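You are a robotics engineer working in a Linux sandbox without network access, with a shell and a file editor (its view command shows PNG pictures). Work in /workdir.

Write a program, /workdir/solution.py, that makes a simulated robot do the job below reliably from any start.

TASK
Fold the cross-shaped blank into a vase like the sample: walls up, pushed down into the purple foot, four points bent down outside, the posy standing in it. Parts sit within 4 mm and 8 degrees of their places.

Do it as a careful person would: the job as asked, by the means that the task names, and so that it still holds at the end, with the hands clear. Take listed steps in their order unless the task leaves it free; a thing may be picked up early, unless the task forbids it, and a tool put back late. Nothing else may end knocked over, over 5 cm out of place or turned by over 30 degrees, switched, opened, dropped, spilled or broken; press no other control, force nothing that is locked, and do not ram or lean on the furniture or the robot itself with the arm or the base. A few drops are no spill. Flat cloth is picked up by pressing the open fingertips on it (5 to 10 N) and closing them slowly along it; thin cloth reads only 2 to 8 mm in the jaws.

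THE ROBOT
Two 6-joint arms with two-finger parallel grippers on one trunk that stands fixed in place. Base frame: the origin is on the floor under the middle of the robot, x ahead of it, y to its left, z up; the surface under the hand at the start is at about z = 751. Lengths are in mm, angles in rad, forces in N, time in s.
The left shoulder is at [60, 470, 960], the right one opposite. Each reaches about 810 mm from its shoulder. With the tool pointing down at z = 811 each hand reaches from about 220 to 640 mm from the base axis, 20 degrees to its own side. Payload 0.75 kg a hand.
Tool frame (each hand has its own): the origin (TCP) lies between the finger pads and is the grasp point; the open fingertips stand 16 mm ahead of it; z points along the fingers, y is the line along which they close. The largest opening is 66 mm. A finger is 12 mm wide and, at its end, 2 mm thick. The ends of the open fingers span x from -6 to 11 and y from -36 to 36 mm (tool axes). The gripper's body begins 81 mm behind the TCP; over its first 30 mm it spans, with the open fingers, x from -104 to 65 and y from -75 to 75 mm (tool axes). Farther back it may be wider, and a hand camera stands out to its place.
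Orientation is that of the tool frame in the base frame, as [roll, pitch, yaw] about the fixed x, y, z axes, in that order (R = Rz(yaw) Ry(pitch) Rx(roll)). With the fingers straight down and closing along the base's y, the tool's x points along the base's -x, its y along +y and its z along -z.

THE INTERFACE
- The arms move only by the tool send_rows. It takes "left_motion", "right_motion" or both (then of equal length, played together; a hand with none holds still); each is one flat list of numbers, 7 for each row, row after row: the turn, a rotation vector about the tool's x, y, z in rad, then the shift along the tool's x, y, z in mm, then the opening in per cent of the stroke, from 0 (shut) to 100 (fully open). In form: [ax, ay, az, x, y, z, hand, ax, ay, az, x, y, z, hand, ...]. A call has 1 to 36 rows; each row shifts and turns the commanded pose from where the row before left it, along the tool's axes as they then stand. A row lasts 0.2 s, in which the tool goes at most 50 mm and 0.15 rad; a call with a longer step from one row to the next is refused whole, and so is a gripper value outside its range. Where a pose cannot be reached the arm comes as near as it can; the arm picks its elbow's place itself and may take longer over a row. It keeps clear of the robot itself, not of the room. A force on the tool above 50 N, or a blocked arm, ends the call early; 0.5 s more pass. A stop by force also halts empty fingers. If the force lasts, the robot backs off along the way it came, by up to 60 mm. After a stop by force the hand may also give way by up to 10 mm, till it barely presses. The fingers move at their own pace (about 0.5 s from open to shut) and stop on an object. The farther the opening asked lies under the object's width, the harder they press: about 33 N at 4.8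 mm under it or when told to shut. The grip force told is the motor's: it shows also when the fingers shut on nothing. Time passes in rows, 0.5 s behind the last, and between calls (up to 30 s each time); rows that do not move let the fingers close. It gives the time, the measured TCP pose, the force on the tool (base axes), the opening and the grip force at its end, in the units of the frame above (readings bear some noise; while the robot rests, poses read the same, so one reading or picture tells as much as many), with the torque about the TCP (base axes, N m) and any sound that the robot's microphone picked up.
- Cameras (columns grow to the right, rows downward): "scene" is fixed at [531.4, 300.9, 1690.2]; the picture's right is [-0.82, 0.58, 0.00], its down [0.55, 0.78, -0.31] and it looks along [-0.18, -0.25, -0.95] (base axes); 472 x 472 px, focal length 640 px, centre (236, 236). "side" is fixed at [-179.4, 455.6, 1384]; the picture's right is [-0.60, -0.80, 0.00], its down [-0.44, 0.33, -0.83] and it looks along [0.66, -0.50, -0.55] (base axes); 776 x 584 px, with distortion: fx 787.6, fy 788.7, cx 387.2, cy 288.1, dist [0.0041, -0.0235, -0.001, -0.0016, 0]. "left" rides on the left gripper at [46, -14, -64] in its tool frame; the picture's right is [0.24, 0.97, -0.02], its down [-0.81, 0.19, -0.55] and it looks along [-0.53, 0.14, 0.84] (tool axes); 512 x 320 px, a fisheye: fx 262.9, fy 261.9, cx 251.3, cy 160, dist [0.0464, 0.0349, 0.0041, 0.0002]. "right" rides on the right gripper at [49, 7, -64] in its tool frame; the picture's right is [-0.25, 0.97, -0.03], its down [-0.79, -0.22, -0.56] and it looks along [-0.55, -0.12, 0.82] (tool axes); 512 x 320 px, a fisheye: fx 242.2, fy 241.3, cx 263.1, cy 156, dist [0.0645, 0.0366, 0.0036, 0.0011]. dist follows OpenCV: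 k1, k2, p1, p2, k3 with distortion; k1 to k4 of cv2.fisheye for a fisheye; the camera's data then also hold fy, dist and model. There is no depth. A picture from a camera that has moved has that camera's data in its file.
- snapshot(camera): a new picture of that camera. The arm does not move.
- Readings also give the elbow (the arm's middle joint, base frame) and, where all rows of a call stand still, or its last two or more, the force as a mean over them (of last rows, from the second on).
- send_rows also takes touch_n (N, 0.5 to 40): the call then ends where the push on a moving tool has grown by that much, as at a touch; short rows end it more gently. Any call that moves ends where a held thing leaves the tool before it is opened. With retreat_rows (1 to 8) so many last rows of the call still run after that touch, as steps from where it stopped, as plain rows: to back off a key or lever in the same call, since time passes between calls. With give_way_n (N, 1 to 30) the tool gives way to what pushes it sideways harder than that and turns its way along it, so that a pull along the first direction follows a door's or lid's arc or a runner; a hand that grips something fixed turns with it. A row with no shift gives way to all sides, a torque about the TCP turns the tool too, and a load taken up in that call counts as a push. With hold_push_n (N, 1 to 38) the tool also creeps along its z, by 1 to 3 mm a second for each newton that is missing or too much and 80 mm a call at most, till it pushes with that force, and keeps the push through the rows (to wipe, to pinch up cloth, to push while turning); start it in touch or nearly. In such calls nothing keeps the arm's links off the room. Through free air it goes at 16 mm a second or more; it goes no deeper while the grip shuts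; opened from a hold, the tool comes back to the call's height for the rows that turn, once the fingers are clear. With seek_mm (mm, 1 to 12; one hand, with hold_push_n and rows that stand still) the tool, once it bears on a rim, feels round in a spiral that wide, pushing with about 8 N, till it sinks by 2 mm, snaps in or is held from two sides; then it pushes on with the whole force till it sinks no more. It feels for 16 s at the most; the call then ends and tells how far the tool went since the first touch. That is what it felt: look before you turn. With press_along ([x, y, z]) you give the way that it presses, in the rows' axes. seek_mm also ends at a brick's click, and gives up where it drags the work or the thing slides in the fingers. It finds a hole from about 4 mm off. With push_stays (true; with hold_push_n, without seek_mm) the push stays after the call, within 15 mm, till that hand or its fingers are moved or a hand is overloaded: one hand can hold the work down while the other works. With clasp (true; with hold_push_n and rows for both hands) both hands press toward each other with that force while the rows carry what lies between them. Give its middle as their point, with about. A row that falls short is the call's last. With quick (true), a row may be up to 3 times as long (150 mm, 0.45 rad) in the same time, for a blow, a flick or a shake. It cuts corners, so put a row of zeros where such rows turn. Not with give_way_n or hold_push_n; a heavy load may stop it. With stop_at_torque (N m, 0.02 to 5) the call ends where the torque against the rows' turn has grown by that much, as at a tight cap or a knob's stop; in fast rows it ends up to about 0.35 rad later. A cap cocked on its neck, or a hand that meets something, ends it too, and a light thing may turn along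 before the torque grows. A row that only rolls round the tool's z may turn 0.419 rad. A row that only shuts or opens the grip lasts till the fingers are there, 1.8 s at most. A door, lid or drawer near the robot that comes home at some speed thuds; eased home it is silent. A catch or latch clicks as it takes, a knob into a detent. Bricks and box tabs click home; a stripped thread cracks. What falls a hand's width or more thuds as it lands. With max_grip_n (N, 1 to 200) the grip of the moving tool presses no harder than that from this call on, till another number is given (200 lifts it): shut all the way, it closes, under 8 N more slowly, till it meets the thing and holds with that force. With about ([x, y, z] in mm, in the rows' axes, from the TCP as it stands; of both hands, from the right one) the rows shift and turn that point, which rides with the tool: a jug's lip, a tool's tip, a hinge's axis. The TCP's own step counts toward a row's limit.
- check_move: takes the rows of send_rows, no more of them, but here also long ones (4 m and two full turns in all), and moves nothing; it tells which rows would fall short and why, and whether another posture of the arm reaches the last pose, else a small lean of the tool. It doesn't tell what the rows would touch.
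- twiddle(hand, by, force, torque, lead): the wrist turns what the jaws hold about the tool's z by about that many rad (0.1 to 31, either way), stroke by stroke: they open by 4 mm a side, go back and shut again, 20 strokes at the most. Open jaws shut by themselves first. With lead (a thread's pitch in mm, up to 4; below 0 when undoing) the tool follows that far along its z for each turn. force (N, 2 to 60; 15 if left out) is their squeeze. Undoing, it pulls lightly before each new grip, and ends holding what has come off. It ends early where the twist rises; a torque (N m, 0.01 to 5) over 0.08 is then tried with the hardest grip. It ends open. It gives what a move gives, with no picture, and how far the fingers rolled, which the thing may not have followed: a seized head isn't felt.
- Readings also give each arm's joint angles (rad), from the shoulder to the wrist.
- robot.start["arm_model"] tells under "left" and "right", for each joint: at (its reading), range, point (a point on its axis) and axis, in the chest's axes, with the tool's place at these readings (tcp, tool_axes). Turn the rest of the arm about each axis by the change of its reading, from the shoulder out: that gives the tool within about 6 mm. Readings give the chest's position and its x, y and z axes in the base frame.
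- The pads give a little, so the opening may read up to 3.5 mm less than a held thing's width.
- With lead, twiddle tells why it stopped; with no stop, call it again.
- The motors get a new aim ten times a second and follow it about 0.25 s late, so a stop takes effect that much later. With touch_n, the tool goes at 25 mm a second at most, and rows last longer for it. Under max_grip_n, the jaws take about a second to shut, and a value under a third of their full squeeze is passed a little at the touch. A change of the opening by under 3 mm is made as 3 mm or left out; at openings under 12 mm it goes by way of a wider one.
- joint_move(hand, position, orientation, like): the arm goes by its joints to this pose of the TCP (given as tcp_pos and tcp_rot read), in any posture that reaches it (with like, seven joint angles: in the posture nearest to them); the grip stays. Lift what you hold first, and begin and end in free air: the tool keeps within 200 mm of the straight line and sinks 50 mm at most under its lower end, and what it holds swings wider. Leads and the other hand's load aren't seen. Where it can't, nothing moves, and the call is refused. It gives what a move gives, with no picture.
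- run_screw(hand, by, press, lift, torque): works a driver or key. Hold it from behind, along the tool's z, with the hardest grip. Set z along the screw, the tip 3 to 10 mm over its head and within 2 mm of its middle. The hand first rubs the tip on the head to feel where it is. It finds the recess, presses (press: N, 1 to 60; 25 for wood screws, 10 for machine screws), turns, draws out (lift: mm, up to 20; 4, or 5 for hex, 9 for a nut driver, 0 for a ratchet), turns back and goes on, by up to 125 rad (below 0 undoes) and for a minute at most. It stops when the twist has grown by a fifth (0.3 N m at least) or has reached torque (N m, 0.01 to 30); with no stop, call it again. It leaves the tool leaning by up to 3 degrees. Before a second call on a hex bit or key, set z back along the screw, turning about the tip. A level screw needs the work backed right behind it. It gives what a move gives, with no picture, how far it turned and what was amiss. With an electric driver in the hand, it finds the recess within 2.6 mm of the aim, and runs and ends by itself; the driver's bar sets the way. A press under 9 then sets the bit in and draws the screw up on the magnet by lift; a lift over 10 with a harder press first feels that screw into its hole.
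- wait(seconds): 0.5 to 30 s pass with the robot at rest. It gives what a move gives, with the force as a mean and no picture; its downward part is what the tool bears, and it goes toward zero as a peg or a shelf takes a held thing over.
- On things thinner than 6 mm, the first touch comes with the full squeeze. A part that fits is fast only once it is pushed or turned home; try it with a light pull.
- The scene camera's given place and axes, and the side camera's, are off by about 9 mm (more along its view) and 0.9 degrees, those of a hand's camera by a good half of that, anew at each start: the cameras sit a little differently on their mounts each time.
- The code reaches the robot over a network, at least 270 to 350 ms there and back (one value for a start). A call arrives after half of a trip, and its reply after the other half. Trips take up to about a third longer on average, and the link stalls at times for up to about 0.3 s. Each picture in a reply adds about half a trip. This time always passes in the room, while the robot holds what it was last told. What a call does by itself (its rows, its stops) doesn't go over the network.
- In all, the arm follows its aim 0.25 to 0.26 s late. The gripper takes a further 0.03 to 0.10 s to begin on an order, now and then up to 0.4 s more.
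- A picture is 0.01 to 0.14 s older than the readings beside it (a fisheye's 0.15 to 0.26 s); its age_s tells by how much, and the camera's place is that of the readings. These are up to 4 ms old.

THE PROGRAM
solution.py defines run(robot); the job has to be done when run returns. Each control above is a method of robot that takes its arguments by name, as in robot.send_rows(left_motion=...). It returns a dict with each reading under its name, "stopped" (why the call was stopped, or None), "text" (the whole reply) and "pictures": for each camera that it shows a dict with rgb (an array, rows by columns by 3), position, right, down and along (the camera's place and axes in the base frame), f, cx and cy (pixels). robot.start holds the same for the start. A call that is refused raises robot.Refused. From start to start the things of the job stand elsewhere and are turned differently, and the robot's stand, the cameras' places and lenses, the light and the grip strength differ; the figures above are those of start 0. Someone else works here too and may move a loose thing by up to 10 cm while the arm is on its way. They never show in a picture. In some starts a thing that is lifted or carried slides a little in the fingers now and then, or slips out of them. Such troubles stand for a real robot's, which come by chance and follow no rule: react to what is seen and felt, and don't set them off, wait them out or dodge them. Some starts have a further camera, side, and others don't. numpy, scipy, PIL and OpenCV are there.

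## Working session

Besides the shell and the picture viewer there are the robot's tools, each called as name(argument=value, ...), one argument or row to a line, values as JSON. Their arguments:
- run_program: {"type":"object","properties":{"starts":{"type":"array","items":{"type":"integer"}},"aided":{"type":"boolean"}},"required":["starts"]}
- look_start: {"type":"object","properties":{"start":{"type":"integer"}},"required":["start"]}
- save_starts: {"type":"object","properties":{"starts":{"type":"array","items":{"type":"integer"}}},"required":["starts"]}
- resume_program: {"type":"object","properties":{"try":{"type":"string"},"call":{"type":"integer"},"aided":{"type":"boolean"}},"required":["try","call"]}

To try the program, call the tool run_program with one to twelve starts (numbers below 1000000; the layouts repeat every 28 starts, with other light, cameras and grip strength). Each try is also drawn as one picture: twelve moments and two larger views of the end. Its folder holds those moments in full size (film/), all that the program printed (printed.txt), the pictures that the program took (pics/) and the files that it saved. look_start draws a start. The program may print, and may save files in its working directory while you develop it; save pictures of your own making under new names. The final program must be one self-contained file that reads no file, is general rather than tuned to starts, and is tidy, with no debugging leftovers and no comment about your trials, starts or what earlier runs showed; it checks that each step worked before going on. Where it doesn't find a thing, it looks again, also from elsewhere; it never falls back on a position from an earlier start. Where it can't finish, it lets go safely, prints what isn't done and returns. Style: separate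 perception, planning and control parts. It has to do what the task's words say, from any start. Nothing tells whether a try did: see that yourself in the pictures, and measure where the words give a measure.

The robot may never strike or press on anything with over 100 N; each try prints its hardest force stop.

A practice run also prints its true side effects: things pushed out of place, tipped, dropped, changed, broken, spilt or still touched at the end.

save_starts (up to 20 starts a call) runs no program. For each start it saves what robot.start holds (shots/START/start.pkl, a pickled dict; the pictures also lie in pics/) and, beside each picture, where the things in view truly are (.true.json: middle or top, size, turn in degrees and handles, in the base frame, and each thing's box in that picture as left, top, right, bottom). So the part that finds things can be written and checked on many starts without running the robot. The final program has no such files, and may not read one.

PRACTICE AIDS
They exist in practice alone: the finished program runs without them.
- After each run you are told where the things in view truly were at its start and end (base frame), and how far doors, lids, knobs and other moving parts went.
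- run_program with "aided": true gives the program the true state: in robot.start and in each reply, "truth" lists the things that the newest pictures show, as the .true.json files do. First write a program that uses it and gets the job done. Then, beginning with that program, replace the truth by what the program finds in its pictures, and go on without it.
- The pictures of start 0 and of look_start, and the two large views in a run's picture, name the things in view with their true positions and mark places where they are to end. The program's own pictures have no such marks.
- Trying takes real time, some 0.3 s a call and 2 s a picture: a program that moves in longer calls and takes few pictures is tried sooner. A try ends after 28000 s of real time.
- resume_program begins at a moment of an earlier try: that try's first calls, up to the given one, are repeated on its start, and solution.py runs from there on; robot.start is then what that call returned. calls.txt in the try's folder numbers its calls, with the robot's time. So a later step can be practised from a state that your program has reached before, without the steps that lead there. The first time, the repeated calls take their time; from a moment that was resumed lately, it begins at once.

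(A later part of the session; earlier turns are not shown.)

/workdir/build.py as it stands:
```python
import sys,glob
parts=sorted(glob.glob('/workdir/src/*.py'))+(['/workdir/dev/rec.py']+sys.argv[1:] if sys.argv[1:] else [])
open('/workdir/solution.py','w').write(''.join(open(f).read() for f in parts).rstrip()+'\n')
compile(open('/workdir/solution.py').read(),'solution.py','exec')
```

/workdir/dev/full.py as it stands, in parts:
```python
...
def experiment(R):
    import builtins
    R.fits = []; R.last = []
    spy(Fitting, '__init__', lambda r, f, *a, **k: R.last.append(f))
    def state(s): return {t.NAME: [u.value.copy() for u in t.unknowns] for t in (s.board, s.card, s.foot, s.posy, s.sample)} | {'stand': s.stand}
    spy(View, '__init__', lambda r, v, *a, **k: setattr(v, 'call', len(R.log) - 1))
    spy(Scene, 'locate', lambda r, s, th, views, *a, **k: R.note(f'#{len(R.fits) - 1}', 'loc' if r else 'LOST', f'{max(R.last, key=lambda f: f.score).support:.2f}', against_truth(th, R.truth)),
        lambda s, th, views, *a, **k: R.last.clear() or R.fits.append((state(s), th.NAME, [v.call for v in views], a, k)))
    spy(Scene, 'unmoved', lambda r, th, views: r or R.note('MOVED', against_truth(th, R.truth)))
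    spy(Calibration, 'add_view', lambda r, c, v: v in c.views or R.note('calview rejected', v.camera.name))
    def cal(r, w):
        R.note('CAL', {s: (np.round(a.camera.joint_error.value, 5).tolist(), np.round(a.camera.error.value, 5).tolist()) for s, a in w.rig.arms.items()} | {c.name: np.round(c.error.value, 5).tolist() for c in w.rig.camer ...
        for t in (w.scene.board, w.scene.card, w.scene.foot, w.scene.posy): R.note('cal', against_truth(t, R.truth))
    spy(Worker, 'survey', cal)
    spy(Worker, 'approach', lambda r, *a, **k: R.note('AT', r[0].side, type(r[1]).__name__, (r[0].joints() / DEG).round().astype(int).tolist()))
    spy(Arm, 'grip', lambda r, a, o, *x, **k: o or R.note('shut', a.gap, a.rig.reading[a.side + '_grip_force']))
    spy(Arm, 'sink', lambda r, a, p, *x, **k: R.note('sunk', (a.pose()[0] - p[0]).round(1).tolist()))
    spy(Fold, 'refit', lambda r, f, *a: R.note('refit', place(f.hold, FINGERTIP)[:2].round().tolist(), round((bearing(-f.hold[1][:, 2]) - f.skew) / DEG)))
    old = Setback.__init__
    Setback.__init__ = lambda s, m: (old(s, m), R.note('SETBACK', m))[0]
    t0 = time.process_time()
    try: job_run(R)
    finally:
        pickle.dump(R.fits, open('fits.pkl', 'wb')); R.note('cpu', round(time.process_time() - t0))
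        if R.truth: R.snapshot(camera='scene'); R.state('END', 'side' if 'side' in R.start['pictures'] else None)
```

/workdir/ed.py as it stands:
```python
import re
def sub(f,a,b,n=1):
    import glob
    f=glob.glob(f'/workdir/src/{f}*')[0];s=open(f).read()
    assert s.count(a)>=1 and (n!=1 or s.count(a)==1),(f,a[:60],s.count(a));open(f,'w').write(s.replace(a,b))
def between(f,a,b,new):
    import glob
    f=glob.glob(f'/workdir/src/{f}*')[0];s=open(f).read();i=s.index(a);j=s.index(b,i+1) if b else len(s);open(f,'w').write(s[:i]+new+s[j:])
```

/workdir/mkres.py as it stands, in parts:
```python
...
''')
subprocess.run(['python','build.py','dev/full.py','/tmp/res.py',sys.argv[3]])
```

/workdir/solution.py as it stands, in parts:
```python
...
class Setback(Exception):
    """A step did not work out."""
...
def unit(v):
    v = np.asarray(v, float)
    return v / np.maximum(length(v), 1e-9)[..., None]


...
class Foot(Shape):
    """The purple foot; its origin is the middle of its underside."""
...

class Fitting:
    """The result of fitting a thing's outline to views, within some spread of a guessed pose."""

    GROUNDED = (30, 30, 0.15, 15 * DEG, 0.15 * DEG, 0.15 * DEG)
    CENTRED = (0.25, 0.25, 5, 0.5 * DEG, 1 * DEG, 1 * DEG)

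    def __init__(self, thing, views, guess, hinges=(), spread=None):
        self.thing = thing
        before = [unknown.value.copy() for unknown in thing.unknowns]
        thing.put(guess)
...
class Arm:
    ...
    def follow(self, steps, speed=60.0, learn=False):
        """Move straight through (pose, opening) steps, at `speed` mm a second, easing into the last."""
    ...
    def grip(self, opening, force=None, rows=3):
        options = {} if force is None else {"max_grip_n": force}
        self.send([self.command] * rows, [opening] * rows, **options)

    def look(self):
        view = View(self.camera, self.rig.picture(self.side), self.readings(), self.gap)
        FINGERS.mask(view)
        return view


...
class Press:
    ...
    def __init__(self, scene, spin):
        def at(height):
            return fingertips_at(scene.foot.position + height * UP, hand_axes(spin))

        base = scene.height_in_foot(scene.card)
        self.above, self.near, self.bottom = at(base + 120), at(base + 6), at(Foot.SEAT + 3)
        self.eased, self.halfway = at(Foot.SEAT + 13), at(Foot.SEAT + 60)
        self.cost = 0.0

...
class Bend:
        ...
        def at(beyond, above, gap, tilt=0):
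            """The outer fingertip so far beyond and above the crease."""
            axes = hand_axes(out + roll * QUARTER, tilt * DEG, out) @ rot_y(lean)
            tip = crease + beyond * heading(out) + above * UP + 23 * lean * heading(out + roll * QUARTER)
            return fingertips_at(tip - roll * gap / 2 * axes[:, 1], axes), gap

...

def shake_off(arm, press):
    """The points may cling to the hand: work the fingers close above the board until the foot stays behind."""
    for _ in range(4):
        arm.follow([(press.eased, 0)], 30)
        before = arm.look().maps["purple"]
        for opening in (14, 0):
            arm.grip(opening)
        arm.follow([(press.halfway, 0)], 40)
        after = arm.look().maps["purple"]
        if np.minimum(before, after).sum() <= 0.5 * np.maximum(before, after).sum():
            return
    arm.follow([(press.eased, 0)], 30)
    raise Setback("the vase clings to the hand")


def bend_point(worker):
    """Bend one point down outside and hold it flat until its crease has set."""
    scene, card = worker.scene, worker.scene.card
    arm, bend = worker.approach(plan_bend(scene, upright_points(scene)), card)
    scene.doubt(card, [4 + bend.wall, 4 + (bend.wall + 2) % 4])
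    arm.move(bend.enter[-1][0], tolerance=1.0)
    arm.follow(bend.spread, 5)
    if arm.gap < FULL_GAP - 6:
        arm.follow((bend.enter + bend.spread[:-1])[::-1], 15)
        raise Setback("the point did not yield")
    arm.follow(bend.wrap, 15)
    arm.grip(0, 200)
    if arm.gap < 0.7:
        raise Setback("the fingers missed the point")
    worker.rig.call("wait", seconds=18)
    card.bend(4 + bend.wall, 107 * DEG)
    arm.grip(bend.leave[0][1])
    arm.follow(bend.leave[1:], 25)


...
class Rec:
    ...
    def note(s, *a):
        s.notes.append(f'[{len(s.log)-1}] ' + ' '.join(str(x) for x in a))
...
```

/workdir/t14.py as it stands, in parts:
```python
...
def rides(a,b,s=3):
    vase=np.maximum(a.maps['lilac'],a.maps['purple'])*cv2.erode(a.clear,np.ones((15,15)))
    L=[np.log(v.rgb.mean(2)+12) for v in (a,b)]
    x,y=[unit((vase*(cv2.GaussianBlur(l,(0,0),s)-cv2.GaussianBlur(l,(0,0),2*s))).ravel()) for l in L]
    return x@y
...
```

```bash
cd /workdir && python - <<'E'
from ed import *
between('70','def shake_off(','def bend_point','''def shake_off(arm, press):
    """The points may cling to the hand: work the fingers close above the board until the vase stays behind."""
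    def view_at(pose):
        arm.follow([(pose, 0)], 40)
        return arm.look()

    for opening in (14, 18, 22, 26):
        arm.follow([(press.eased, 0)], 30)
        arm.grip(opening)
        arm.grip(0)
        if not card_rides_along(*map(view_at, press.rising)):
            return
    arm.follow([(press.eased, 0)], 30)
    raise Setback("the vase clings to the hand")


''')
sub('55','self.eased, self.halfway = at(Foot.SEAT + 13), at(Foot.SEAT + 60)','self.eased, self.rising = at(Foot.SEAT + 13), [at(Foot.SEAT + 38), at(Foot.SEAT + 65)]')
sub('35','''class Fitting:
''','''def card_rides_along(before, after):
    """Whether the card's pattern stands still between two views from a hand that has moved."""
    region = np.maximum(before.maps["lilac"], before.maps["purple"]) * cv2.erode(before.clear, np.ones((15, 15)))

    def pattern(view):
        light = np.log(view.rgb.mean(2) + 12)
        return unit((region * (cv2.GaussianBlur(light, (0, 0), 3) - cv2.GaussianBlur(light, (0, 0), 6))).ravel())

    return pattern(before) @ pattern(after) > 0.55


class Fitting:
''')
s=open('dev/full.py').read()
s=s.replace("    old = Setback.__init__\n","""    rides = card_rides_along
    globals()['card_rides_along'] = lambda a, b: (lambda r: (R.note('rides', r), r)[1])(rides(a, b))
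    old = Setback.__init__\n""")
open('dev/full.py','w').write(s)
E
awk 'length>120' src/*.py; python build.py dev/full.py; python -m pyflakes solution.py 2>/dev/null | head
```

```text
(no output)
```

run_program(
  starts=[126019,154024,195,280006,280020,280023,280025,280027,280001,280021,280002,280009],
  aided=true,
)

```text
start 126019: the program ran to its end; ended at 961 s after 386 calls; force stops 0; side effects: none; picture: runs/042_start126019/film.png
truly, at the start (base frame, mm): purple vase foot middle [496.0, -31.0, 771.0], turned -62.0 degrees; blossom vase blank middle [381.0, 140.0, 783.0], turned 87.0 degrees; paper posy middle [348.0, -129.0, 839.0], turned -71.0 degrees; blossom vase blank right wall middle [384.0, 203.0, 783.0], turned to -0.2 degrees (shut 90.0, open 0.0); blossom vase blank right point middle [387.0, 251.0, 783.0], turned to -0.0 degrees (shut -122.0, open 0.0); blossom vase blank back wall middle [318.0, 144.0, 783.0], turned to -0.1 degrees (shut 90.0, open 0.0); blossom vase blank front wall middle [444.0, 137.0, 783.0], turned to -0.1 degrees (shut 90.0, open 0.0); blossom vase blank back point middle [270.0, 147.0, 783.0], turned to -0.0 degrees (shut -122.0, open 0.0); blossom vase blank left wall middle [377.0, 77.0, 783.0], turned to -0.2 degrees (shut 90.0, open 0.0); blossom vase blank front point middle [492.0, 134.0, 783.0], turned to -0.0 degrees (shut -122.0, open 0.0); blossom vase blank left point middle [374.0, 30.0, 783.0], turned to -0.0 degrees (shut -122.0, open 0.0); crumpled green paper ball middle [544.0, 142.0, 758.0], turned -39.0 degrees; sample vase middle [467.0, -251.0, 850.0], turned -85.0 degrees; folding board middle [395.0, -11.0, 764.0], turned -85.0 degrees; red origami paper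 middle [595.0, 348.0, 745.0], its own corners [[510.0, 412.0, 745.0], [530.0, 264.0, 748.0], [679.0, 283.0, 745.0], [659.0, 432.0, 748.0]], 100% lying open; red paper vase middle [666.0, 85.0, 765.0], turned -70.0 degrees
truly, at the end (base frame, mm): purple vase foot middle [372.0, -45.0, 771.0], turned -77.0 degrees; blossom vase blank middle [371.0, -45.0, 757.0], turned -167.0 degrees; paper posy middle [365.0, -48.0, 844.0], turned -82.0 degrees; sample vase middle [467.0, -251.0, 850.0], turned -85.0 degrees; wooden plaque middle [578.0, -513.0, 747.0], turned -115.0 degrees; green origami paper middle [586.0, 553.0, 745.0], its own corners [[513.0, 629.0, 748.0], [510.0, 479.0, 745.0], [660.0, 476.0, 748.0], [663.0, 626.0, 745.0]], 100% lying open
truly, parts that move: blossom vase blank right wall turns from 90 (shut) to 0 (open) degrees: -0.2 at the start, -0.2 to 107.5 on the way, 90 at the end; blossom vase blank right point turns from -122 (shut) to 0 (open) degrees: -0 at the start, -178 to -0 on the way, -107.5 at the end; blossom vase blank back wall turns from 90 (shut) to 0 (open) degrees: -0.1 at the start, -0.1 to 108.4 on the way, 88.3 at the end; blossom vase blank front wall turns from 90 (shut) to 0 (open) degrees: -0.1 at the start, -1 to 108.8 on the way, 88.9 at the end; blossom vase blank back point turns from -122 (shut) to 0 (open) degrees: -0 at the start, -178 to -0 on the way, -107.4 at the end; blossom vase blank left wall turns from 90 (shut) to 0 (open) degrees: -0.2 at the start, -0.9 to 108.7 on the way, 87.3 at the end; blossom vase blank front point turns from -122 (shut) to 0 (open) degrees: -0 at the start, -178 to -0 on the way, -107.4 at the end; blossom vase blank left point turns from -122 (shut) to 0 (open) degrees: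 -0 at the start, -178 to -0 on the way, -107.5 at the end
The vase is finished.

start 154024: the program ran to its end; ended at 941 s after 383 calls; force stops 0; side effects: none; picture: runs/042_start154024/film.png
truly, at the start (base frame, mm): purple vase foot middle [334.0, -35.0, 767.0], turned 145.0 degrees; blossom vase blank middle [333.0, 141.0, 779.0], turned 111.0 degrees; paper posy middle [337.0, -160.0, 834.0], turned -151.0 degrees; blossom vase blank left wall middle [356.0, 82.0, 779.0], turned to -0.2 degrees (shut 90.0, open 0.0); blossom vase blank left point middle [373.0, 37.0, 779.0], turned to -0.0 degrees (shut -122.0, open 0.0); blossom vase blank back wall middle [275.0, 118.0, 779.0], turned to -0.1 degrees (shut 90.0, open 0.0); blossom vase blank front wall middle [392.0, 163.0, 779.0], turned to -0.1 degrees (shut 90.0, open 0.0); blossom vase blank back point middle [230.0, 101.0, 779.0], turned to -0.0 degrees (shut -122.0, open 0.0); blossom vase blank right wall middle [311.0, 200.0, 779.0], turned to -0.2 degrees (shut 90.0, open 0.0); sample vase middle [438.0, -243.0, 846.0], turned -82.0 degrees; blossom vase blank front point middle [437.0, 180.0, 779.0], turned to -0.0 degrees (shut -122.0, open 0.0); folding board middle [352.0, -8.0, 759.0], turned -82.0 degrees; blossom vase blank right point middle [294.0, 245.0, 779.0], turned to -0.0 degrees (shut -122.0, open 0.0); cotton swab middle [607.0, 151.0, 780.0], turned -108.0 degrees; cotton swab middle [610.0, 151.0, 780.0], turned 10.0 degrees; cotton swab middle [613.0, 145.0, 780.0], turned -17.0 degrees
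truly, at the end (base frame, mm): purple vase foot middle [342.0, -48.0, 767.0], turned 131.0 degrees; blossom vase blank middle [343.0, -48.0, 753.0], turned -139.0 degrees; paper posy middle [339.0, -41.0, 840.0], turned -140.0 degrees; sample vase middle [439.0, -248.0, 846.0], turned -82.0 degrees; red origami paper middle [534.0, 426.0, 741.0], its own corners [[449.0, 490.0, 741.0], [471.0, 342.0, 744.0], [619.0, 363.0, 741.0], [598.0, 511.0, 744.0]], 100% lying open; wooden plaque middle [525.0, -446.0, 742.0], turned -79.0 degrees; crumpled green paper ball middle [527.0, 317.0, 753.0], turned -108.0 degrees; bone folder middle [536.0, -328.0, 744.0], turned 177.0 degrees
truly, parts that move: blossom vase blank left wall turns from 90 (shut) to 0 (open) degrees: -0.2 at the start, -1.1 to 104.5 on the way, 89.7 at the end; blossom vase blank left point turns from -122 (shut) to 0 (open) degrees: -0 at the start, -178 to 0.8 on the way, -107.4 at the end; blossom vase blank back wall turns from 90 (shut) to 0 (open) degrees: -0.1 at the start, -1.1 to 104.5 on the way, 88.7 at the end; blossom vase blank front wall turns from 90 (shut) to 0 (open) degrees: -0.1 at the start, -0.3 to 104.9 on the way, 88.5 at the end; blossom vase blank back point turns from -122 (shut) to 0 (open) degrees: -0 at the start, -178 to -0 on the way, -107.4 at the end; blossom vase blank right wall turns from 90 (shut) to 0 (open) degrees: -0.2 at the start, -1.3 to 108.1 on the way, 87.6 at the end; blossom vase blank front point turns from -122 (shut) to 0 (open) degrees: -0 at the start, -178 to -0 on the way, -107.3 at the end; blossom vase blank right point turns from -122 (shut) to 0 (open) degrees: -0 at the start, -178 to -0 on the way, -107.5 at the end
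The vase is finished.

start 195: the program ran to its end; ended at 903 s after 370 calls; force stops 0; side effects: none; picture: runs/042_start195/film.png
truly, at the start (base frame, mm): purple vase foot middle [320.0, -67.0, 780.0], turned 4.0 degrees; blossom vase blank middle [381.0, 153.0, 792.0], turned 66.0 degrees; paper posy middle [569.0, -88.0, 782.0], turned 73.0 degrees; wooden plaque middle [417.0, -772.0, 755.0], turned -93.0 degrees; blossom vase blank left point middle [335.0, 51.0, 792.0], turned to -0.0 degrees (shut -122.0, open 0.0); blossom vase blank left wall middle [355.0, 95.0, 792.0], turned to -0.2 degrees (shut 90.0, open 0.0); ink pad lid middle [524.0, -685.0, 769.0], turned to -0.0 degrees (shut 0.0, open 120.0); blossom vase blank back wall middle [323.0, 178.0, 792.0], turned to -0.1 degrees (shut 90.0, open 0.0); blossom vase blank back point middle [280.0, 198.0, 792.0], turned to -0.0 degrees (shut -122.0, open 0.0); rubber stamp middle [527.0, -810.0, 790.0], turned -97.0 degrees; ink pad middle [526.0, -687.0, 760.0], turned -133.0 degrees; wooden plaque middle [458.0, -567.0, 755.0], turned -95.0 degrees; blossom vase blank front wall middle [438.0, 127.0, 792.0], turned to -0.1 degrees (shut 90.0, open 0.0); blossom vase blank right wall middle [407.0, 210.0, 792.0], turned to -0.1 degrees (shut 90.0, open 0.0); folding board middle [374.0, 5.0, 772.0], turned -95.0 degrees; blossom vase blank front point middle [482.0, 107.0, 792.0], turned to -0.0 degrees (shut -122.0, open 0.0)
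truly, at the end (base frame, mm): purple vase foot middle [324.0, -58.0, 780.0], turned 3.0 degrees; paper posy middle [328.0, -58.0, 853.0], turned 102.0 degrees; wooden plaque middle [458.0, -567.0, 755.0], turned -95.0 degrees; sample vase middle [406.0, -244.0, 859.0], turned -95.0 degrees; bone folder middle [569.0, -472.0, 756.0], turned 9.0 degrees; ink pad lid middle [524.0, -685.0, 769.0], turned to -0.0 degrees (shut 0.0, open 120.0); blossom vase blank front point middle [326.0, -97.0, 837.0], turned to -107.4 degrees (shut -122.0, open 0.0)
truly, parts that move: blossom vase blank left point turns from -122 (shut) to 0 (open) degrees: -0 at the start, -178 to -0 on the way, -107.5 at the end; blossom vase blank left wall turns from 90 (shut) to 0 (open) degrees: -0.2 at the start, -1.8 to 100.5 on the way, 88.3 at the end; ink pad lid turns from 0 (shut) to 120 (open) degrees: -0 at the start, -0 to -0 on the way, -0 at the end; blossom vase blank back wall turns from 90 (shut) to 0 (open) degrees: -0.1 at the start, -1 to 101.5 on the way, 88.5 at the end; blossom vase blank back point turns from -122 (shut) to 0 (open) degrees: -0 at the start, -178 to -0 on the way, -107.3 at the end; blossom vase blank front wall turns from 90 (shut) to 0 (open) degrees: -0.1 at the start, -0.6 to 98.9 on the way, 88.7 at the end; blossom vase blank right wall turns from 90 (shut) to 0 (open) degrees: -0.1 at the start, -0.8 to 101.4 on the way, 89 at the end; blossom vase blank front point turns from -122 (shut) to 0 (open) degrees: -0 at the start, -178 to -0 on the way, -107.4 at the end
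The vase is finished.

start 280006: the program ran to its end; ended at 882 s after 359 calls; force stops 0; side effects: none; picture: runs/042_start280006/film.png
truly, at the start (base frame, mm): purple vase foot middle [326.0, -40.0, 775.0], turned 44.0 degrees; blossom vase blank middle [331.0, 143.0, 787.0], turned -85.0 degrees; paper posy middle [284.0, -140.0, 843.0], turned 105.0 degrees; blossom vase blank back wall middle [393.0, 149.0, 787.0], turned to -0.1 degrees (shut 90.0, open 0.0); blossom vase blank back point middle [441.0, 153.0, 787.0], turned to -0.0 degrees (shut -122.0, open 0.0); blossom vase blank left wall middle [325.0, 206.0, 787.0], turned to -0.2 degrees (shut 90.0, open 0.0); sample vase middle [374.0, -256.0, 854.0], turned -91.0 degrees; blossom vase blank right wall middle [336.0, 81.0, 787.0], turned to -0.2 degrees (shut 90.0, open 0.0); blossom vase blank front wall middle [268.0, 138.0, 787.0], turned to -0.1 degrees (shut 90.0, open 0.0); blossom vase blank left point middle [321.0, 254.0, 787.0], turned to -0.0 degrees (shut -122.0, open 0.0); blossom vase blank right point middle [340.0, 33.0, 787.0], turned to -0.0 degrees (shut -122.0, open 0.0); crumpled green paper ball middle [511.0, 173.0, 761.0], turned -88.0 degrees; blossom vase blank front point middle [220.0, 134.0, 787.0], turned to -0.0 degrees (shut -122.0, open 0.0); folding board middle [325.0, -10.0, 768.0], turned -91.0 degrees; cotton swab middle [603.0, 50.0, 785.0], turned 14.0 degrees; cotton swab middle [599.0, 44.0, 785.0], turned -99.0 degrees
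truly, at the end (base frame, mm): purple vase foot middle [332.0, -33.0, 775.0], turned 46.0 degrees; blossom vase blank middle [332.0, -34.0, 761.0], turned 46.0 degrees; paper posy middle [336.0, -27.0, 848.0], turned 137.0 degrees; sample vase middle [374.0, -256.0, 854.0], turned -91.0 degrees; wooden plaque middle [486.0, -505.0, 751.0], turned -131.0 degrees; bone folder middle [506.0, -395.0, 752.0], turned 2.0 degrees; wooden plaque middle [434.0, -673.0, 751.0], turned -118.0 degrees; red origami paper middle [571.0, 369.0, 749.0], its own corners [[496.0, 444.0, 749.0], [497.0, 294.0, 752.0], [647.0, 295.0, 749.0], [645.0, 445.0, 752.0]], 100% lying open
truly, parts that move: blossom vase blank back wall turns from 90 (shut) to 0 (open) degrees: -0.1 at the start, -1.2 to 107.6 on the way, 88.4 at the end; blossom vase blank back point turns from -122 (shut) to 0 (open) degrees: -0 at the start, -178 to -0 on the way, -107.3 at the end; blossom vase blank left wall turns from 90 (shut) to 0 (open) degrees: -0.2 at the start, -0.8 to 105.4 on the way, 88.9 at the end; blossom vase blank right wall turns from 90 (shut) to 0 (open) degrees: -0.2 at the start, -1.6 to 104.6 on the way, 88.4 at the end; blossom vase blank front wall turns from 90 (shut) to 0 (open) degrees: -0.1 at the start, -0.3 to 104.3 on the way, 88.8 at the end; blossom vase blank left point turns from -122 (shut) to 0 (open) degrees: -0 at the start, -178 to -0 on the way, -107.5 at the end; blossom vase blank right point turns from -122 (shut) to 0 (open) degrees: -0 at the start, -178 to 2 on the way, -107.4 at the end; blossom vase blank front point turns from -122 (shut) to 0 (open) degrees: -0 at the start, -178 to -0 on the way, -107.4 at the end
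The vase is finished.

start 280020: the program ran to its end; ended at 867 s after 344 calls; force stops 0; side effects: none; picture: runs/042_start280020/film.png
truly, at the start (base frame, mm): purple vase foot middle [445.0, 176.0, 781.0], turned -159.0 degrees; blossom vase blank middle [341.0, 290.0, 793.0], turned -69.0 degrees; paper posy middle [331.0, -18.0, 849.0], turned -62.0 degrees; blossom vase blank back point middle [445.0, 330.0, 793.0], turned to -0.0 degrees (shut -122.0, open 0.0); blossom vase blank back wall middle [400.0, 313.0, 793.0], turned to -0.1 degrees (shut 90.0, open 0.0); blossom vase blank left wall middle [318.0, 349.0, 793.0], turned to -0.2 degrees (shut 90.0, open 0.0); blossom vase blank left point middle [301.0, 394.0, 793.0], turned to -0.0 degrees (shut -122.0, open 0.0); blossom vase blank right wall middle [363.0, 232.0, 793.0], turned to -0.2 degrees (shut 90.0, open 0.0); crumpled green paper ball middle [488.0, 445.0, 767.0], turned -34.0 degrees; blossom vase blank front wall middle [282.0, 268.0, 793.0], turned to -0.1 degrees (shut 90.0, open 0.0); blossom vase blank right point middle [380.0, 187.0, 793.0], turned to -0.0 degrees (shut -122.0, open 0.0); sample vase middle [433.0, -98.0, 860.0], turned -84.0 degrees; blossom vase blank front point middle [237.0, 251.0, 793.0], turned to -0.0 degrees (shut -122.0, open 0.0); beige paper flower middle [681.0, 323.0, 812.0], turned -47.0 degrees; red origami paper middle [526.0, 565.0, 755.0], its own corners [[439.0, 626.0, 755.0], [465.0, 478.0, 758.0], [613.0, 504.0, 755.0], [587.0, 651.0, 758.0]], 100% lying open; folding board middle [355.0, 140.0, 774.0], turned -84.0 degrees
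truly, at the end (base frame, mm): purple vase foot middle [425.0, 124.0, 781.0], turned -173.0 degrees; paper posy middle [420.0, 123.0, 854.0], turned -82.0 degrees; crumpled green paper ball middle [488.0, 445.0, 767.0], turned -34.0 degrees; blossom vase blank back point middle [421.0, 162.0, 839.0], turned to -107.4 degrees (shut -122.0, open 0.0); red origami paper middle [526.0, 565.0, 755.0], its own corners [[439.0, 626.0, 755.0], [465.0, 478.0, 758.0], [613.0, 504.0, 755.0], [587.0, 651.0, 758.0]], 100% lying open; wooden plaque middle [528.0, -333.0, 757.0], turned -41.0 degrees; blossom vase blank left point middle [386.0, 120.0, 838.0], turned to -107.5 degrees (shut -122.0, open 0.0); blossom vase blank back wall middle [422.0, 151.0, 804.0], turned to 89.9 degrees (shut 90.0, open 0.0); wooden plaque middle [584.0, -512.0, 757.0], turned -46.0 degrees; blossom vase blank right point middle [464.0, 130.0, 838.0], turned to -107.5 degrees (shut -122.0, open 0.0); blossom vase blank left wall middle [399.0, 122.0, 804.0], turned to 88.4 degrees (shut 90.0, open 0.0); folding board middle [355.0, 140.0, 774.0], turned -84.0 degrees
truly, parts that move: blossom vase blank back point turns from -122 (shut) to 0 (open) degrees: -0 at the start, -178 to -0 on the way, -107.4 at the end; blossom vase blank back wall turns from 90 (shut) to 0 (open) degrees: -0.1 at the start, -0.1 to 107.4 on the way, 89.9 at the end; blossom vase blank left wall turns from 90 (shut) to 0 (open) degrees: -0.2 at the start, -0.2 to 108.5 on the way, 88.4 at the end; blossom vase blank left point turns from -122 (shut) to 0 (open) degrees: -0 at the start, -178 to -0 on the way, -107.5 at the end; blossom vase blank right wall turns from 90 (shut) to 0 (open) degrees: -0.2 at the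 start, -0.5 to 105.4 on the way, 88.9 at the end; blossom vase blank front wall turns from 90 (shut) to 0 (open) degrees: -0.1 at the start, -0.5 to 106.4 on the way, 87.4 at the end; blossom vase blank right point turns from -122 (shut) to 0 (open) degrees: -0 at the start, -178 to -0 on the way, -107.5 at the end; blossom vase blank front point turns from -122 (shut) to 0 (open) degrees: -0 at the start, -178 to -0 on the way, -107.4 at the end
The vase is finished.

start 280023: the program ran to its end; ended at 1885 s after 741 calls; force stops 1, the hardest at 50 N; side effects: posy is still touched; picture: runs/042_start280023/film.png
truly, at the start (base frame, mm): purple vase foot middle [422.0, -34.0, 767.0], turned 35.0 degrees; blossom vase blank middle [338.0, 170.0, 779.0], turned -96.0 degrees; paper posy middle [338.0, -126.0, 835.0], turned -60.0 degrees; blossom vase blank right wall middle [332.0, 108.0, 779.0], turned to -0.1 degrees (shut 90.0, open 0.0); blossom vase blank front wall middle [276.0, 177.0, 779.0], turned to -0.1 degrees (shut 90.0, open 0.0); blossom vase blank back wall middle [401.0, 164.0, 779.0], turned to -0.1 degrees (shut 90.0, open 0.0); blossom vase blank left wall middle [345.0, 233.0, 779.0], turned to -0.2 degrees (shut 90.0, open 0.0); blossom vase blank right point middle [327.0, 60.0, 779.0], turned to -0.0 degrees (shut -122.0, open 0.0); blossom vase blank front point middle [228.0, 182.0, 779.0], turned to -0.0 degrees (shut -122.0, open 0.0); blossom vase blank back point middle [449.0, 159.0, 779.0], turned to -0.0 degrees (shut -122.0, open 0.0); blossom vase blank left point middle [350.0, 281.0, 779.0], turned to -0.0 degrees (shut -122.0, open 0.0); sample vase middle [441.0, -218.0, 846.0],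 turned -82.0 degrees; folding board middle [357.0, 18.0, 760.0], turned -82.0 degrees; crumpled green paper ball middle [487.0, 325.0, 754.0], turned -75.0 degrees; cotton swab middle [628.0, 201.0, 780.0], turned -95.0 degrees; cotton swab middle [631.0, 208.0, 780.0], turned 18.0 degrees
truly, at the end (base frame, mm): purple vase foot middle [305.0, -115.0, 767.0], turned 10.0 degrees; blossom vase blank middle [305.0, -115.0, 754.0], turned 10.0 degrees; paper posy middle [282.0, -519.0, 1043.0], turned 49.0 degrees; blossom vase blank front point middle [311.0, -148.0, 838.0], turned to -20.1 degrees (shut -122.0, open 0.0); crumpled green paper ball middle [487.0, 325.0, 754.0], turned -75.0 degrees; red origami paper middle [536.0, 449.0, 741.0], its own corners [[450.0, 511.0, 741.0], [475.0, 363.0, 744.0], [622.0, 387.0, 741.0], [598.0, 535.0, 744.0]], 100% lying open; sample vase middle [441.0, -218.0, 846.0], turned -82.0 degrees; blossom vase blank left point middle [265.0, -122.0, 824.0], turned to -107.5 degrees (shut -122.0, open 0.0); blossom vase blank front wall middle [310.0, -142.0, 790.0], turned to 87.8 degrees (shut 90.0, open 0.0); blossom vase blank right point middle [342.0, -109.0, 825.0], turned to -107.1 degrees (shut -122.0, open 0.0); green origami paper middle [522.0, 654.0, 741.0], its own corners [[446.0, 728.0, 744.0], [447.0, 578.0, 741.0], [597.0, 579.0, 744.0], [596.0, 729.0, 741.0]], 100% lying open; wooden plaque middle [563.0, -562.0, 743.0], turned -67.0 degrees; blossom vase blank left wall middle [278.0, -120.0, 791.0], turned to 87.3 degrees (shut 90.0, open 0.0); wooden plaque middle [586.0, -423.0, 743.0], turned -108.0 degrees; blossom vase blank back point middle [300.0, -84.0, 838.0], turned to -27.4 degrees (shut -122.0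, open 0.0)
truly, parts that move: blossom vase blank right wall turns from 90 (shut) to 0 (open) degrees: -0.1 at the start, -0.7 to 103.3 on the way, 89.9 at the end; blossom vase blank front wall turns from 90 (shut) to 0 (open) degrees: -0.1 at the start, -0.1 to 103.6 on the way, 87.8 at the end; blossom vase blank back wall turns from 90 (shut) to 0 (open) degrees: -0.1 at the start, -0.9 to 102.1 on the way, 89.5 at the end; blossom vase blank left wall turns from 90 (shut) to 0 (open) degrees: -0.2 at the start, -0.2 to 105.2 on the way, 87.3 at the end; blossom vase blank right point turns from -122 (shut) to 0 (open) degrees: -0 at the start, -178 to -0 on the way, -107.1 at the end; blossom vase blank front point turns from -122 (shut) to 0 (open) degrees: -0 at the start, -41.5 to -0 on the way, -20.1 at the end; blossom vase blank back point turns from -122 (shut) to 0 (open) degrees: -0 at the start, -53.5 to -0 on the way, -27.4 at the end; blossom vase blank left point turns from -122 (shut) to 0 (open) degrees: -0 at the start, -178 to -0 on the way, -107.5 at the end
Setback: the right arm stopped (stopped in row 12 (right hand): the force on the tool passed its limit at 50 N (the readings are from after the stop); the commanded pose is now the measured one).
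Setback: the posy was not found.
Setback: the posy was not found.
Setback: the posy was not found.
Setback: the posy was not found.
Not done: four points bent down.

start 280025: the program ran to its end; ended at 925 s after 359 calls; force stops 0; side effects: none; picture: runs/042_start280025/film.png
truly, at the start (base frame, mm): purple vase foot middle [432.0, -33.0, 771.0], turned -98.0 degrees; blossom vase blank middle [377.0, 153.0, 783.0], turned -67.0 degrees; paper posy middle [367.0, -152.0, 838.0], turned -155.0 degrees; sample vase middle [458.0, -239.0, 850.0], turned -85.0 degrees; blossom vase blank front point middle [275.0, 109.0, 783.0], turned to -0.0 degrees (shut -122.0, open 0.0); blossom vase blank front wall middle [319.0, 128.0, 783.0], turned to -0.1 degrees (shut 90.0, open 0.0); blossom vase blank right wall middle [402.0, 95.0, 783.0], turned to -0.2 degrees (shut 90.0, open 0.0); blossom vase blank left wall middle [352.0, 211.0, 783.0], turned to -0.2 degrees (shut 90.0, open 0.0); blossom vase blank right point middle [421.0, 51.0, 782.0], turned to -0.0 degrees (shut -122.0, open 0.0); blossom vase blank left point middle [333.0, 255.0, 782.0], turned to -0.0 degrees (shut -122.0, open 0.0); blossom vase blank back wall middle [435.0, 178.0, 783.0], turned to -0.1 degrees (shut 90.0, open 0.0); folding board middle [387.0, 1.0, 763.0], turned -85.0 degrees; blossom vase blank back point middle [479.0, 197.0, 783.0], turned to -0.0 degrees (shut -122.0, open 0.0); bone folder middle [632.0, -311.0, 747.0], turned -178.0 degrees
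truly, at the end (base frame, mm): purple vase foot middle [318.0, -7.0, 771.0], turned -84.0 degrees; blossom vase blank middle [318.0, -7.0, 757.0], turned -174.0 degrees; paper posy middle [319.0, 1.0, 843.0], turned -172.0 degrees; sample vase middle [458.0, -239.0, 850.0], turned -85.0 degrees; wooden plaque middle [568.0, -507.0, 746.0], turned -135.0 degrees; red origami paper middle [552.0, 419.0, 744.0], its own corners [[465.0, 480.0, 744.0], [491.0, 332.0, 748.0], [638.0, 358.0, 744.0], [612.0, 506.0, 748.0]], 100% lying open
truly, parts that move: blossom vase blank front point turns from -122 (shut) to 0 (open) degrees: -0 at the start, -178 to -0 on the way, -107.3 at the end; blossom vase blank front wall turns from 90 (shut) to 0 (open) degrees: -0.1 at the start, -0.4 to 104.6 on the way, 88.8 at the end; blossom vase blank right wall turns from 90 (shut) to 0 (open) degrees: -0.2 at the start, -0.8 to 104.4 on the way, 89.7 at the end; blossom vase blank left wall turns from 90 (shut) to 0 (open) degrees: -0.2 at the start, -0.2 to 104.9 on the way, 87.6 at the end; blossom vase blank right point turns from -122 (shut) to 0 (open) degrees: -0 at the start, -178 to -0 on the way, -107.4 at the end; blossom vase blank left point turns from -122 (shut) to 0 (open) degrees: -0 at the start, -178 to -0 on the way, -107.5 at the end; blossom vase blank back wall turns from 90 (shut) to 0 (open) degrees: -0.1 at the start, -0.3 to 103.2 on the way, 88.5 at the end; blossom vase blank back point turns from -122 (shut) to 0 (open) degrees: -0 at the start, -178 to -0 on the way, -107.4 at the end
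The vase is finished.

start 280027: the program ran to its end; ended at 992 s after 384 calls; force stops 0; side effects: none; picture: runs/042_start280027/film.png
truly, at the start (base frame, mm): purple vase foot middle [320.0, -67.0, 780.0], turned 4.0 degrees; blossom vase blank middle [381.0, 153.0, 792.0], turned 66.0 degrees; paper posy middle [580.0, -73.0, 782.0], turned 83.0 degrees; sample vase middle [406.0, -244.0, 859.0], turned -95.0 degrees; blossom vase blank back wall middle [323.0, 179.0, 792.0], turned to -0.1 degrees (shut 90.0, open 0.0); blossom vase blank back point middle [280.0, 198.0, 792.0], turned to -0.0 degrees (shut -122.0, open 0.0); blossom vase blank left wall middle [355.0, 95.0, 792.0], turned to -0.2 degrees (shut 90.0, open 0.0); folding board middle [374.0, 5.0, 772.0], turned -95.0 degrees; blossom vase blank right wall middle [407.0, 210.0, 792.0], turned to -0.1 degrees (shut 90.0, open 0.0); blossom vase blank left point middle [335.0, 51.0, 792.0], turned to -0.0 degrees (shut -122.0, open 0.0); blossom vase blank front wall middle [438.0, 127.0, 792.0], turned to -0.1 degrees (shut 90.0, open 0.0); blossom vase blank right point middle [426.0, 254.0, 792.0], turned to -0.0 degrees (shut -122.0, open 0.0); blossom vase blank front point middle [482.0, 107.0, 792.0], turned to -0.0 degrees (shut -122.0, open 0.0); lilac blossom paper middle [618.0, -163.0, 754.0], its own corners [[664.0, -94.0, 754.0], [642.0, -242.0, 754.0], [642.0, -242.0, 755.0], [664.0, -94.0, 754.0]], 52% lying open; cotton swab middle [623.0, -23.0, 793.0], turned -107.0 degrees; cotton swab middle [628.0, -28.0, 793.0], turned -11.0 degrees
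truly, at the end (base frame, mm): purple vase foot middle [326.0, -68.0, 780.0], turned 3.0 degrees; paper posy middle [332.0, -69.0, 853.0], turned 92.0 degrees; wooden plaque middle [458.0, -567.0, 755.0], turned -95.0 degrees; sample vase middle [406.0, -244.0, 859.0], turned -95.0 degrees; bone folder middle [569.0, -472.0, 756.0], turned 9.0 degrees; blossom vase blank front point middle [328.0, -107.0, 837.0], turned to -107.4 degrees (shut -122.0, open 0.0); ink pad lid middle [524.0, -685.0, 769.0], turned to -0.0 degrees (shut 0.0, open 120.0)
truly, parts that move: blossom vase blank back wall turns from 90 (shut) to 0 (open) degrees: -0.1 at the start, -0.2 to 107.9 on the way, 88.7 at the end; blossom vase blank back point turns from -122 (shut) to 0 (open) degrees: -0 at the start, -178 to 0.1 on the way, -107.3 at the end; blossom vase blank left wall turns from 90 (shut) to 0 (open) degrees: -0.2 at the start, -0.3 to 106.1 on the way, 88.5 at the end; blossom vase blank right wall turns from 90 (shut) to 0 (open) degrees: -0.1 at the start, -0.6 to 105 on the way, 88.8 at the end; blossom vase blank left point turns from -122 (shut) to 0 (open) degrees: -0 at the start, -178 to -0 on the way, -107.4 at the end; blossom vase blank front wall turns from 90 (shut) to 0 (open) degrees: -0.1 at the start, -0.8 to 104.5 on the way, 88.5 at the end; blossom vase blank right point turns from -122 (shut) to 0 (open) degrees: -0 at the start, -178 to -0 on the way, -107.5 at the end; blossom vase blank front point turns from -122 (shut) to 0 (open) degrees: -0 at the start, -178 to -0 on the way, -107.4 at the end
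The vase is finished.

start 280001: the program ran to its end; ended at 966 s after 382 calls; force stops 0; side effects: none; picture: runs/042_start280001/film.png
truly, at the start (base frame, mm): purple vase foot middle [478.0, -87.0, 766.0], turned -172.0 degrees; blossom vase blank middle [351.0, 160.0, 779.0], turned -86.0 degrees; paper posy middle [330.0, -130.0, 834.0], turned -37.0 degrees; blossom vase blank right wall middle [356.0, 98.0, 779.0], turned to -0.2 degrees (shut 90.0, open 0.0); blossom vase blank right point middle [359.0, 50.0, 779.0], turned to -0.0 degrees (shut -122.0, open 0.0); blossom vase blank front wall middle [288.0, 156.0, 779.0], turned to -0.1 degrees (shut 90.0, open 0.0); blossom vase blank back wall middle [414.0, 165.0, 779.0], turned to -0.1 degrees (shut 90.0, open 0.0); sample vase middle [429.0, -229.0, 846.0], turned -87.0 degrees; blossom vase blank front point middle [240.0, 152.0, 779.0], turned to -0.0 degrees (shut -122.0, open 0.0); blossom vase blank left wall middle [347.0, 223.0, 779.0], turned to -0.2 degrees (shut 90.0, open 0.0); blossom vase blank back point middle [462.0, 169.0, 779.0], turned to -0.0 degrees (shut -122.0, open 0.0); folding board middle [364.0, 12.0, 759.0], turned -87.0 degrees; blossom vase blank left point middle [343.0, 271.0, 779.0], turned to -0.0 degrees (shut -122.0, open 0.0); crumpled green paper ball middle [548.0, 215.0, 753.0], turned -39.0 degrees; cotton swab middle [648.0, 43.0, 780.0], turned -82.0 degrees; cotton swab middle [649.0, 47.0, 776.0], turned -107.0 degrees
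truly, at the end (base frame, mm): purple vase foot middle [307.0, 38.0, 767.0], turned 165.0 degrees; paper posy middle [311.0, 39.0, 840.0], turned 78.0 degrees; sample vase middle [429.0, -229.0, 846.0], turned -87.0 degrees; wooden plaque middle [522.0, -633.0, 742.0], turned -37.0 degrees; wooden plaque middle [570.0, -490.0, 742.0], turned -72.0 degrees; red origami paper middle [584.0, 387.0, 741.0], its own corners [[502.0, 455.0, 741.0], [516.0, 305.0, 744.0], [666.0, 319.0, 741.0], [651.0, 469.0, 744.0]], 100% lying open
truly, parts that move: blossom vase blank right wall turns from 90 (shut) to 0 (open) degrees: -0.2 at the start, -0.8 to 104.1 on the way, 88.3 at the end; blossom vase blank right point turns from -122 (shut) to 0 (open) degrees: -0 at the start, -178 to -0 on the way, -107.5 at the end; blossom vase blank front wall turns from 90 (shut) to 0 (open) degrees: -0.1 at the start, -0.5 to 104.1 on the way, 88.7 at the end; blossom vase blank back wall turns from 90 (shut) to 0 (open) degrees: -0.1 at the start, -0.2 to 106.4 on the way, 88.6 at the end; blossom vase blank front point turns from -122 (shut) to 0 (open) degrees: -0 at the start, -178 to -0 on the way, -107.4 at the end; blossom vase blank left wall turns from 90 (shut) to 0 (open) degrees: -0.2 at the start, -0.5 to 104.3 on the way, 89 at the end; blossom vase blank back point turns from -122 (shut) to 0 (open) degrees: -0 at the start, -178 to -0 on the way, -107.4 at the end; blossom vase blank left point turns from -122 (shut) to 0 (open) degrees: -0 at the start, -178 to -0 on the way, -107.4 at the end
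The vase is finished.

start 280021: the program ran to its end; ended at 1061 s after 440 calls; force stops 0; side effects: none; picture: runs/042_start280021/film.png
truly, at the start (base frame, mm): purple vase foot middle [480.0, -75.0, 783.0], turned -132.0 degrees; blossom vase blank middle [390.0, 102.0, 795.0], turned -73.0 degrees; paper posy middle [485.0, 32.0, 851.0], turned 112.0 degrees; blossom vase blank left wall middle [372.0, 162.0, 795.0], turned to -0.2 degrees (shut 90.0, open 0.0); blossom vase blank front wall middle [330.0, 84.0, 795.0], turned to -0.1 degrees (shut 90.0, open 0.0); blossom vase blank left point middle [359.0, 208.0, 795.0], turned to -0.0 degrees (shut -122.0, open 0.0); blossom vase blank front point middle [284.0, 70.0, 795.0], turned to -0.0 degrees (shut -122.0, open 0.0); blossom vase blank back wall middle [451.0, 120.0, 795.0], turned to -0.1 degrees (shut 90.0, open 0.0); blossom vase blank right wall middle [409.0, 42.0, 795.0], turned to -0.2 degrees (shut 90.0, open 0.0); blossom vase blank back point middle [497.0, 134.0, 795.0], turned to -0.0 degrees (shut -122.0, open 0.0); blossom vase blank right point middle [422.0, -4.0, 795.0], turned to -0.0 degrees (shut -122.0, open 0.0); folding board middle [405.0, -48.0, 776.0], turned -86.0 degrees; crumpled green paper ball middle [529.0, 328.0, 770.0], turned -123.0 degrees; wooden plaque middle [595.0, -624.0, 759.0], turned -66.0 degrees; rubber stamp middle [696.0, -670.0, 794.0], turned -85.0 degrees; wooden plaque middle [610.0, -493.0, 759.0], turned -48.0 degrees
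truly, at the end (base frame, mm): purple vase foot middle [402.0, -81.0, 783.0], turned -119.0 degrees; blossom vase blank middle [403.0, -82.0, 769.0], turned 151.0 degrees; paper posy middle [405.0, -73.0, 856.0], turned 158.0 degrees; sample vase middle [474.0, -289.0, 862.0], turned -86.0 degrees; crumpled green paper ball middle [529.0, 328.0, 770.0], turned -123.0 degrees; red origami paper middle [566.0, 433.0, 757.0], its own corners [[481.0, 496.0, 757.0], [503.0, 348.0, 760.0], [652.0, 370.0, 757.0], [629.0, 519.0, 760.0]], 100% lying open; blossom vase blank back point middle [384.0, -115.0, 841.0], turned to -107.4 degrees (shut -122.0, open 0.0); green origami paper middle [555.0, 638.0, 757.0], its own corners [[480.0, 713.0, 760.0], [479.0, 563.0, 757.0], [629.0, 563.0, 761.0], [630.0, 713.0, 757.0]], 100% lying open
truly, parts that move: blossom vase blank left wall turns from 90 (shut) to 0 (open) degrees: -0.2 at the start, -1.1 to 104.4 on the way, 89.9 at the end; blossom vase blank front wall turns from 90 (shut) to 0 (open) degrees: -0.1 at the start, -0.8 to 102.4 on the way, 88.2 at the end; blossom vase blank left point turns from -122 (shut) to 0 (open) degrees: -0 at the start, -178 to -0 on the way, -107.4 at the end; blossom vase blank front point turns from -122 (shut) to 0 (open) degrees: -0 at the start, -178 to -0 on the way, -107.4 at the end; blossom vase blank back wall turns from 90 (shut) to 0 (open) degrees: -0.1 at the start, -0.1 to 104.3 on the way, 89 at the end; blossom vase blank right wall turns from 90 (shut) to 0 (open) degrees: -0.2 at the start, -0.6 to 101.1 on the way, 87.3 at the end; blossom vase blank back point turns from -122 (shut) to 0 (open) degrees: -0 at the start, -178 to -0 on the way, -107.4 at the end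; blossom vase blank right point turns from -122 (shut) to 0 (open) degrees: -0 at the start, -178 to -0 on the way, -107.4 at the end
The vase is finished.

start 280002: the program ran to its end; ended at 1070 s after 427 calls; force stops 0; side effects: none; picture: runs/042_start280002/film.png
truly, at the start (base frame, mm): purple vase foot middle [499.0, -54.0, 786.0], turned 78.0 degrees; blossom vase blank middle [534.0, 181.0, 798.0], turned 67.0 degrees; paper posy middle [487.0, -196.0, 854.0], turned 1.0 degrees; blossom vase blank left point middle [492.0, 79.0, 798.0], turned to -0.0 degrees (shut -122.0, open 0.0); blossom vase blank back point middle [432.0, 224.0, 798.0], turned to -0.0 degrees (shut -122.0, open 0.0); sample vase middle [610.0, -212.0, 865.0], turned -86.0 degrees; blossom vase blank left wall middle [510.0, 123.0, 798.0], turned to -0.1 degrees (shut 90.0, open 0.0); blossom vase blank back wall middle [476.0, 206.0, 798.0], turned to -0.1 degrees (shut 90.0, open 0.0); folding board middle [542.0, 29.0, 779.0], turned -86.0 degrees; blossom vase blank front wall middle [593.0, 157.0, 798.0], turned to -0.1 degrees (shut 90.0, open 0.0); blossom vase blank right wall middle [559.0, 240.0, 798.0], turned to -0.2 degrees (shut 90.0, open 0.0); blossom vase blank front point middle [637.0, 139.0, 798.0], turned to -0.0 degrees (shut -122.0, open 0.0); blossom vase blank right point middle [577.0, 284.0, 798.0], turned to -0.0 degrees (shut -122.0, open 0.0); wooden plaque middle [706.0, -359.0, 762.0], turned -65.0 degrees
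truly, at the end (base frame, mm): purple vase foot middle [469.0, 278.0, 786.0], turned 102.0 degrees; blossom vase blank middle [469.0, 278.0, 772.0], turned -78.0 degrees; paper posy middle [471.0, 270.0, 859.0], turned 18.0 degrees; blossom vase blank left point middle [461.0, 316.0, 843.0], turned to -107.6 degrees (shut -122.0, open 0.0); blossom vase blank front point middle [429.0, 269.0, 843.0], turned to -107.3 degrees (shut -122.0, open 0.0); blossom vase blank left wall middle [464.0, 304.0, 809.0], turned to 89.0 degrees (shut 90.0, open 0.0); blossom vase blank front wall middle [442.0, 272.0, 809.0], turned to 87.3 degrees (shut 90.0, open 0.0); blossom vase blank back point middle [506.0, 286.0, 843.0], turned to -107.4 degrees (shut -122.0, open 0.0); blossom vase blank right point middle [477.0, 239.0, 843.0], turned to -107.5 degrees (shut -122.0, open 0.0); blossom vase blank back wall middle [495.0, 283.0, 809.0], turned to 90.0 degrees (shut 90.0, open 0.0); blossom vase blank right wall middle [475.0, 251.0, 809.0], turned to 88.3 degrees (shut 90.0, open 0.0)
truly, parts that move: blossom vase blank left point turns from -122 (shut) to 0 (open) degrees: -0 at the start, -178 to -0 on the way, -107.6 at the end; blossom vase blank back point turns from -122 (shut) to 0 (open) degrees: -0 at the start, -178 to -0 on the way, -107.4 at the end; blossom vase blank left wall turns from 90 (shut) to 0 (open) degrees: -0.1 at the start, -1.6 to 97.9 on the way, 89 at the end; blossom vase blank back wall turns from 90 (shut) to 0 (open) degrees: -0.1 at the start, -0.1 to 103.9 on the way, 90 at the end; blossom vase blank front wall turns from 90 (shut) to 0 (open) degrees: -0.1 at the start, -0.3 to 100.4 on the way, 87.3 at the end; blossom vase blank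 right wall turns from 90 (shut) to 0 (open) degrees: -0.2 at the start, -0.2 to 102.5 on the way, 88.3 at the end; blossom vase blank front point turns from -122 (shut) to 0 (open) degrees: -0 at the start, -178 to -0 on the way, -107.3 at the end; blossom vase blank right point turns from -122 (shut) to 0 (open) degrees: -0 at the start, -178 to -0 on the way, -107.5 at the end
The vase is finished.

start 280009: the program ran to its end; ended at 979 s after 377 calls; force stops 0; side effects: none; picture: runs/042_start280009/film.png
truly, at the start (base frame, mm): purple vase foot middle [489.0, -49.0, 767.0], turned -124.0 degrees; blossom vase blank middle [376.0, 147.0, 780.0], turned 100.0 degrees; paper posy middle [328.0, -119.0, 836.0], turned -29.0 degrees; blossom vase blank back point middle [267.0, 128.0, 780.0], turned to -0.0 degrees (shut -122.0, open 0.0); blossom vase blank back wall middle [314.0, 136.0, 780.0], turned to -0.1 degrees (shut 90.0, open 0.0); blossom vase blank left wall middle [387.0, 84.0, 780.0], turned to -0.2 degrees (shut 90.0, open 0.0); blossom vase blank right wall middle [366.0, 209.0, 780.0], turned to -0.2 degrees (shut 90.0, open 0.0); blossom vase blank left point middle [395.0, 37.0, 780.0], turned to -0.0 degrees (shut -122.0, open 0.0); sample vase middle [433.0, -250.0, 847.0], turned -89.0 degrees; blossom vase blank right point middle [358.0, 256.0, 780.0], turned to -0.0 degrees (shut -122.0, open 0.0); blossom vase blank front wall middle [438.0, 157.0, 780.0], turned to -0.1 degrees (shut 90.0, open 0.0); folding board middle [377.0, -6.0, 761.0], turned -89.0 degrees; blossom vase blank front point middle [486.0, 165.0, 780.0], turned to -0.0 degrees (shut -122.0, open 0.0); crumpled green paper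 ball middle [555.0, 186.0, 755.0], turned -93.0 degrees; cotton swab middle [613.0, 103.0, 783.0], turned -75.0 degrees; cotton swab middle [614.0, 108.0, 779.0], turned -100.0 degrees
truly, at the end (base frame, mm): purple vase foot middle [314.0, 26.0, 768.0], turned -109.0 degrees; blossom vase blank middle [315.0, 26.0, 754.0], turned -19.0 degrees; paper posy middle [309.0, 28.0, 841.0], turned -111.0 degrees; sample vase middle [432.0, -259.0, 847.0], turned -89.0 degrees; wooden plaque middle [527.0, -533.0, 744.0], turned -56.0 degrees
truly, parts that move: blossom vase blank back point turns from -122 (shut) to 0 (open) degrees: -0 at the start, -178 to -0 on the way, -107.3 at the end; blossom vase blank back wall turns from 90 (shut) to 0 (open) degrees: -0.1 at the start, -0.6 to 106.3 on the way, 89.1 at the end; blossom vase blank left wall turns from 90 (shut) to 0 (open) degrees: -0.2 at the start, -0.7 to 104.4 on the way, 88.1 at the end; blossom vase blank right wall turns from 90 (shut) to 0 (open) degrees: -0.2 at the start, -1.1 to 105.3 on the way, 89.2 at the end; blossom vase blank left point turns from -122 (shut) to 0 (open) degrees: -0 at the start, -178 to -0 on the way, -107.4 at the end; blossom vase blank right point turns from -122 (shut) to 0 (open) degrees: -0 at the start, -178 to -0 on the way, -107.4 at the end; blossom vase blank front wall turns from 90 (shut) to 0 (open) degrees: -0.1 at the start, -0.1 to 102.6 on the way, 88.2 at the end; blossom vase blank front point turns from -122 (shut) to 0 (open) degrees: -0 at the start, -178 to -0 on the way, -107.4 at the end
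Setback: the left arm stopped (out of reach).
Setback: the left arm stopped (out of reach).
The vase is finished.
```

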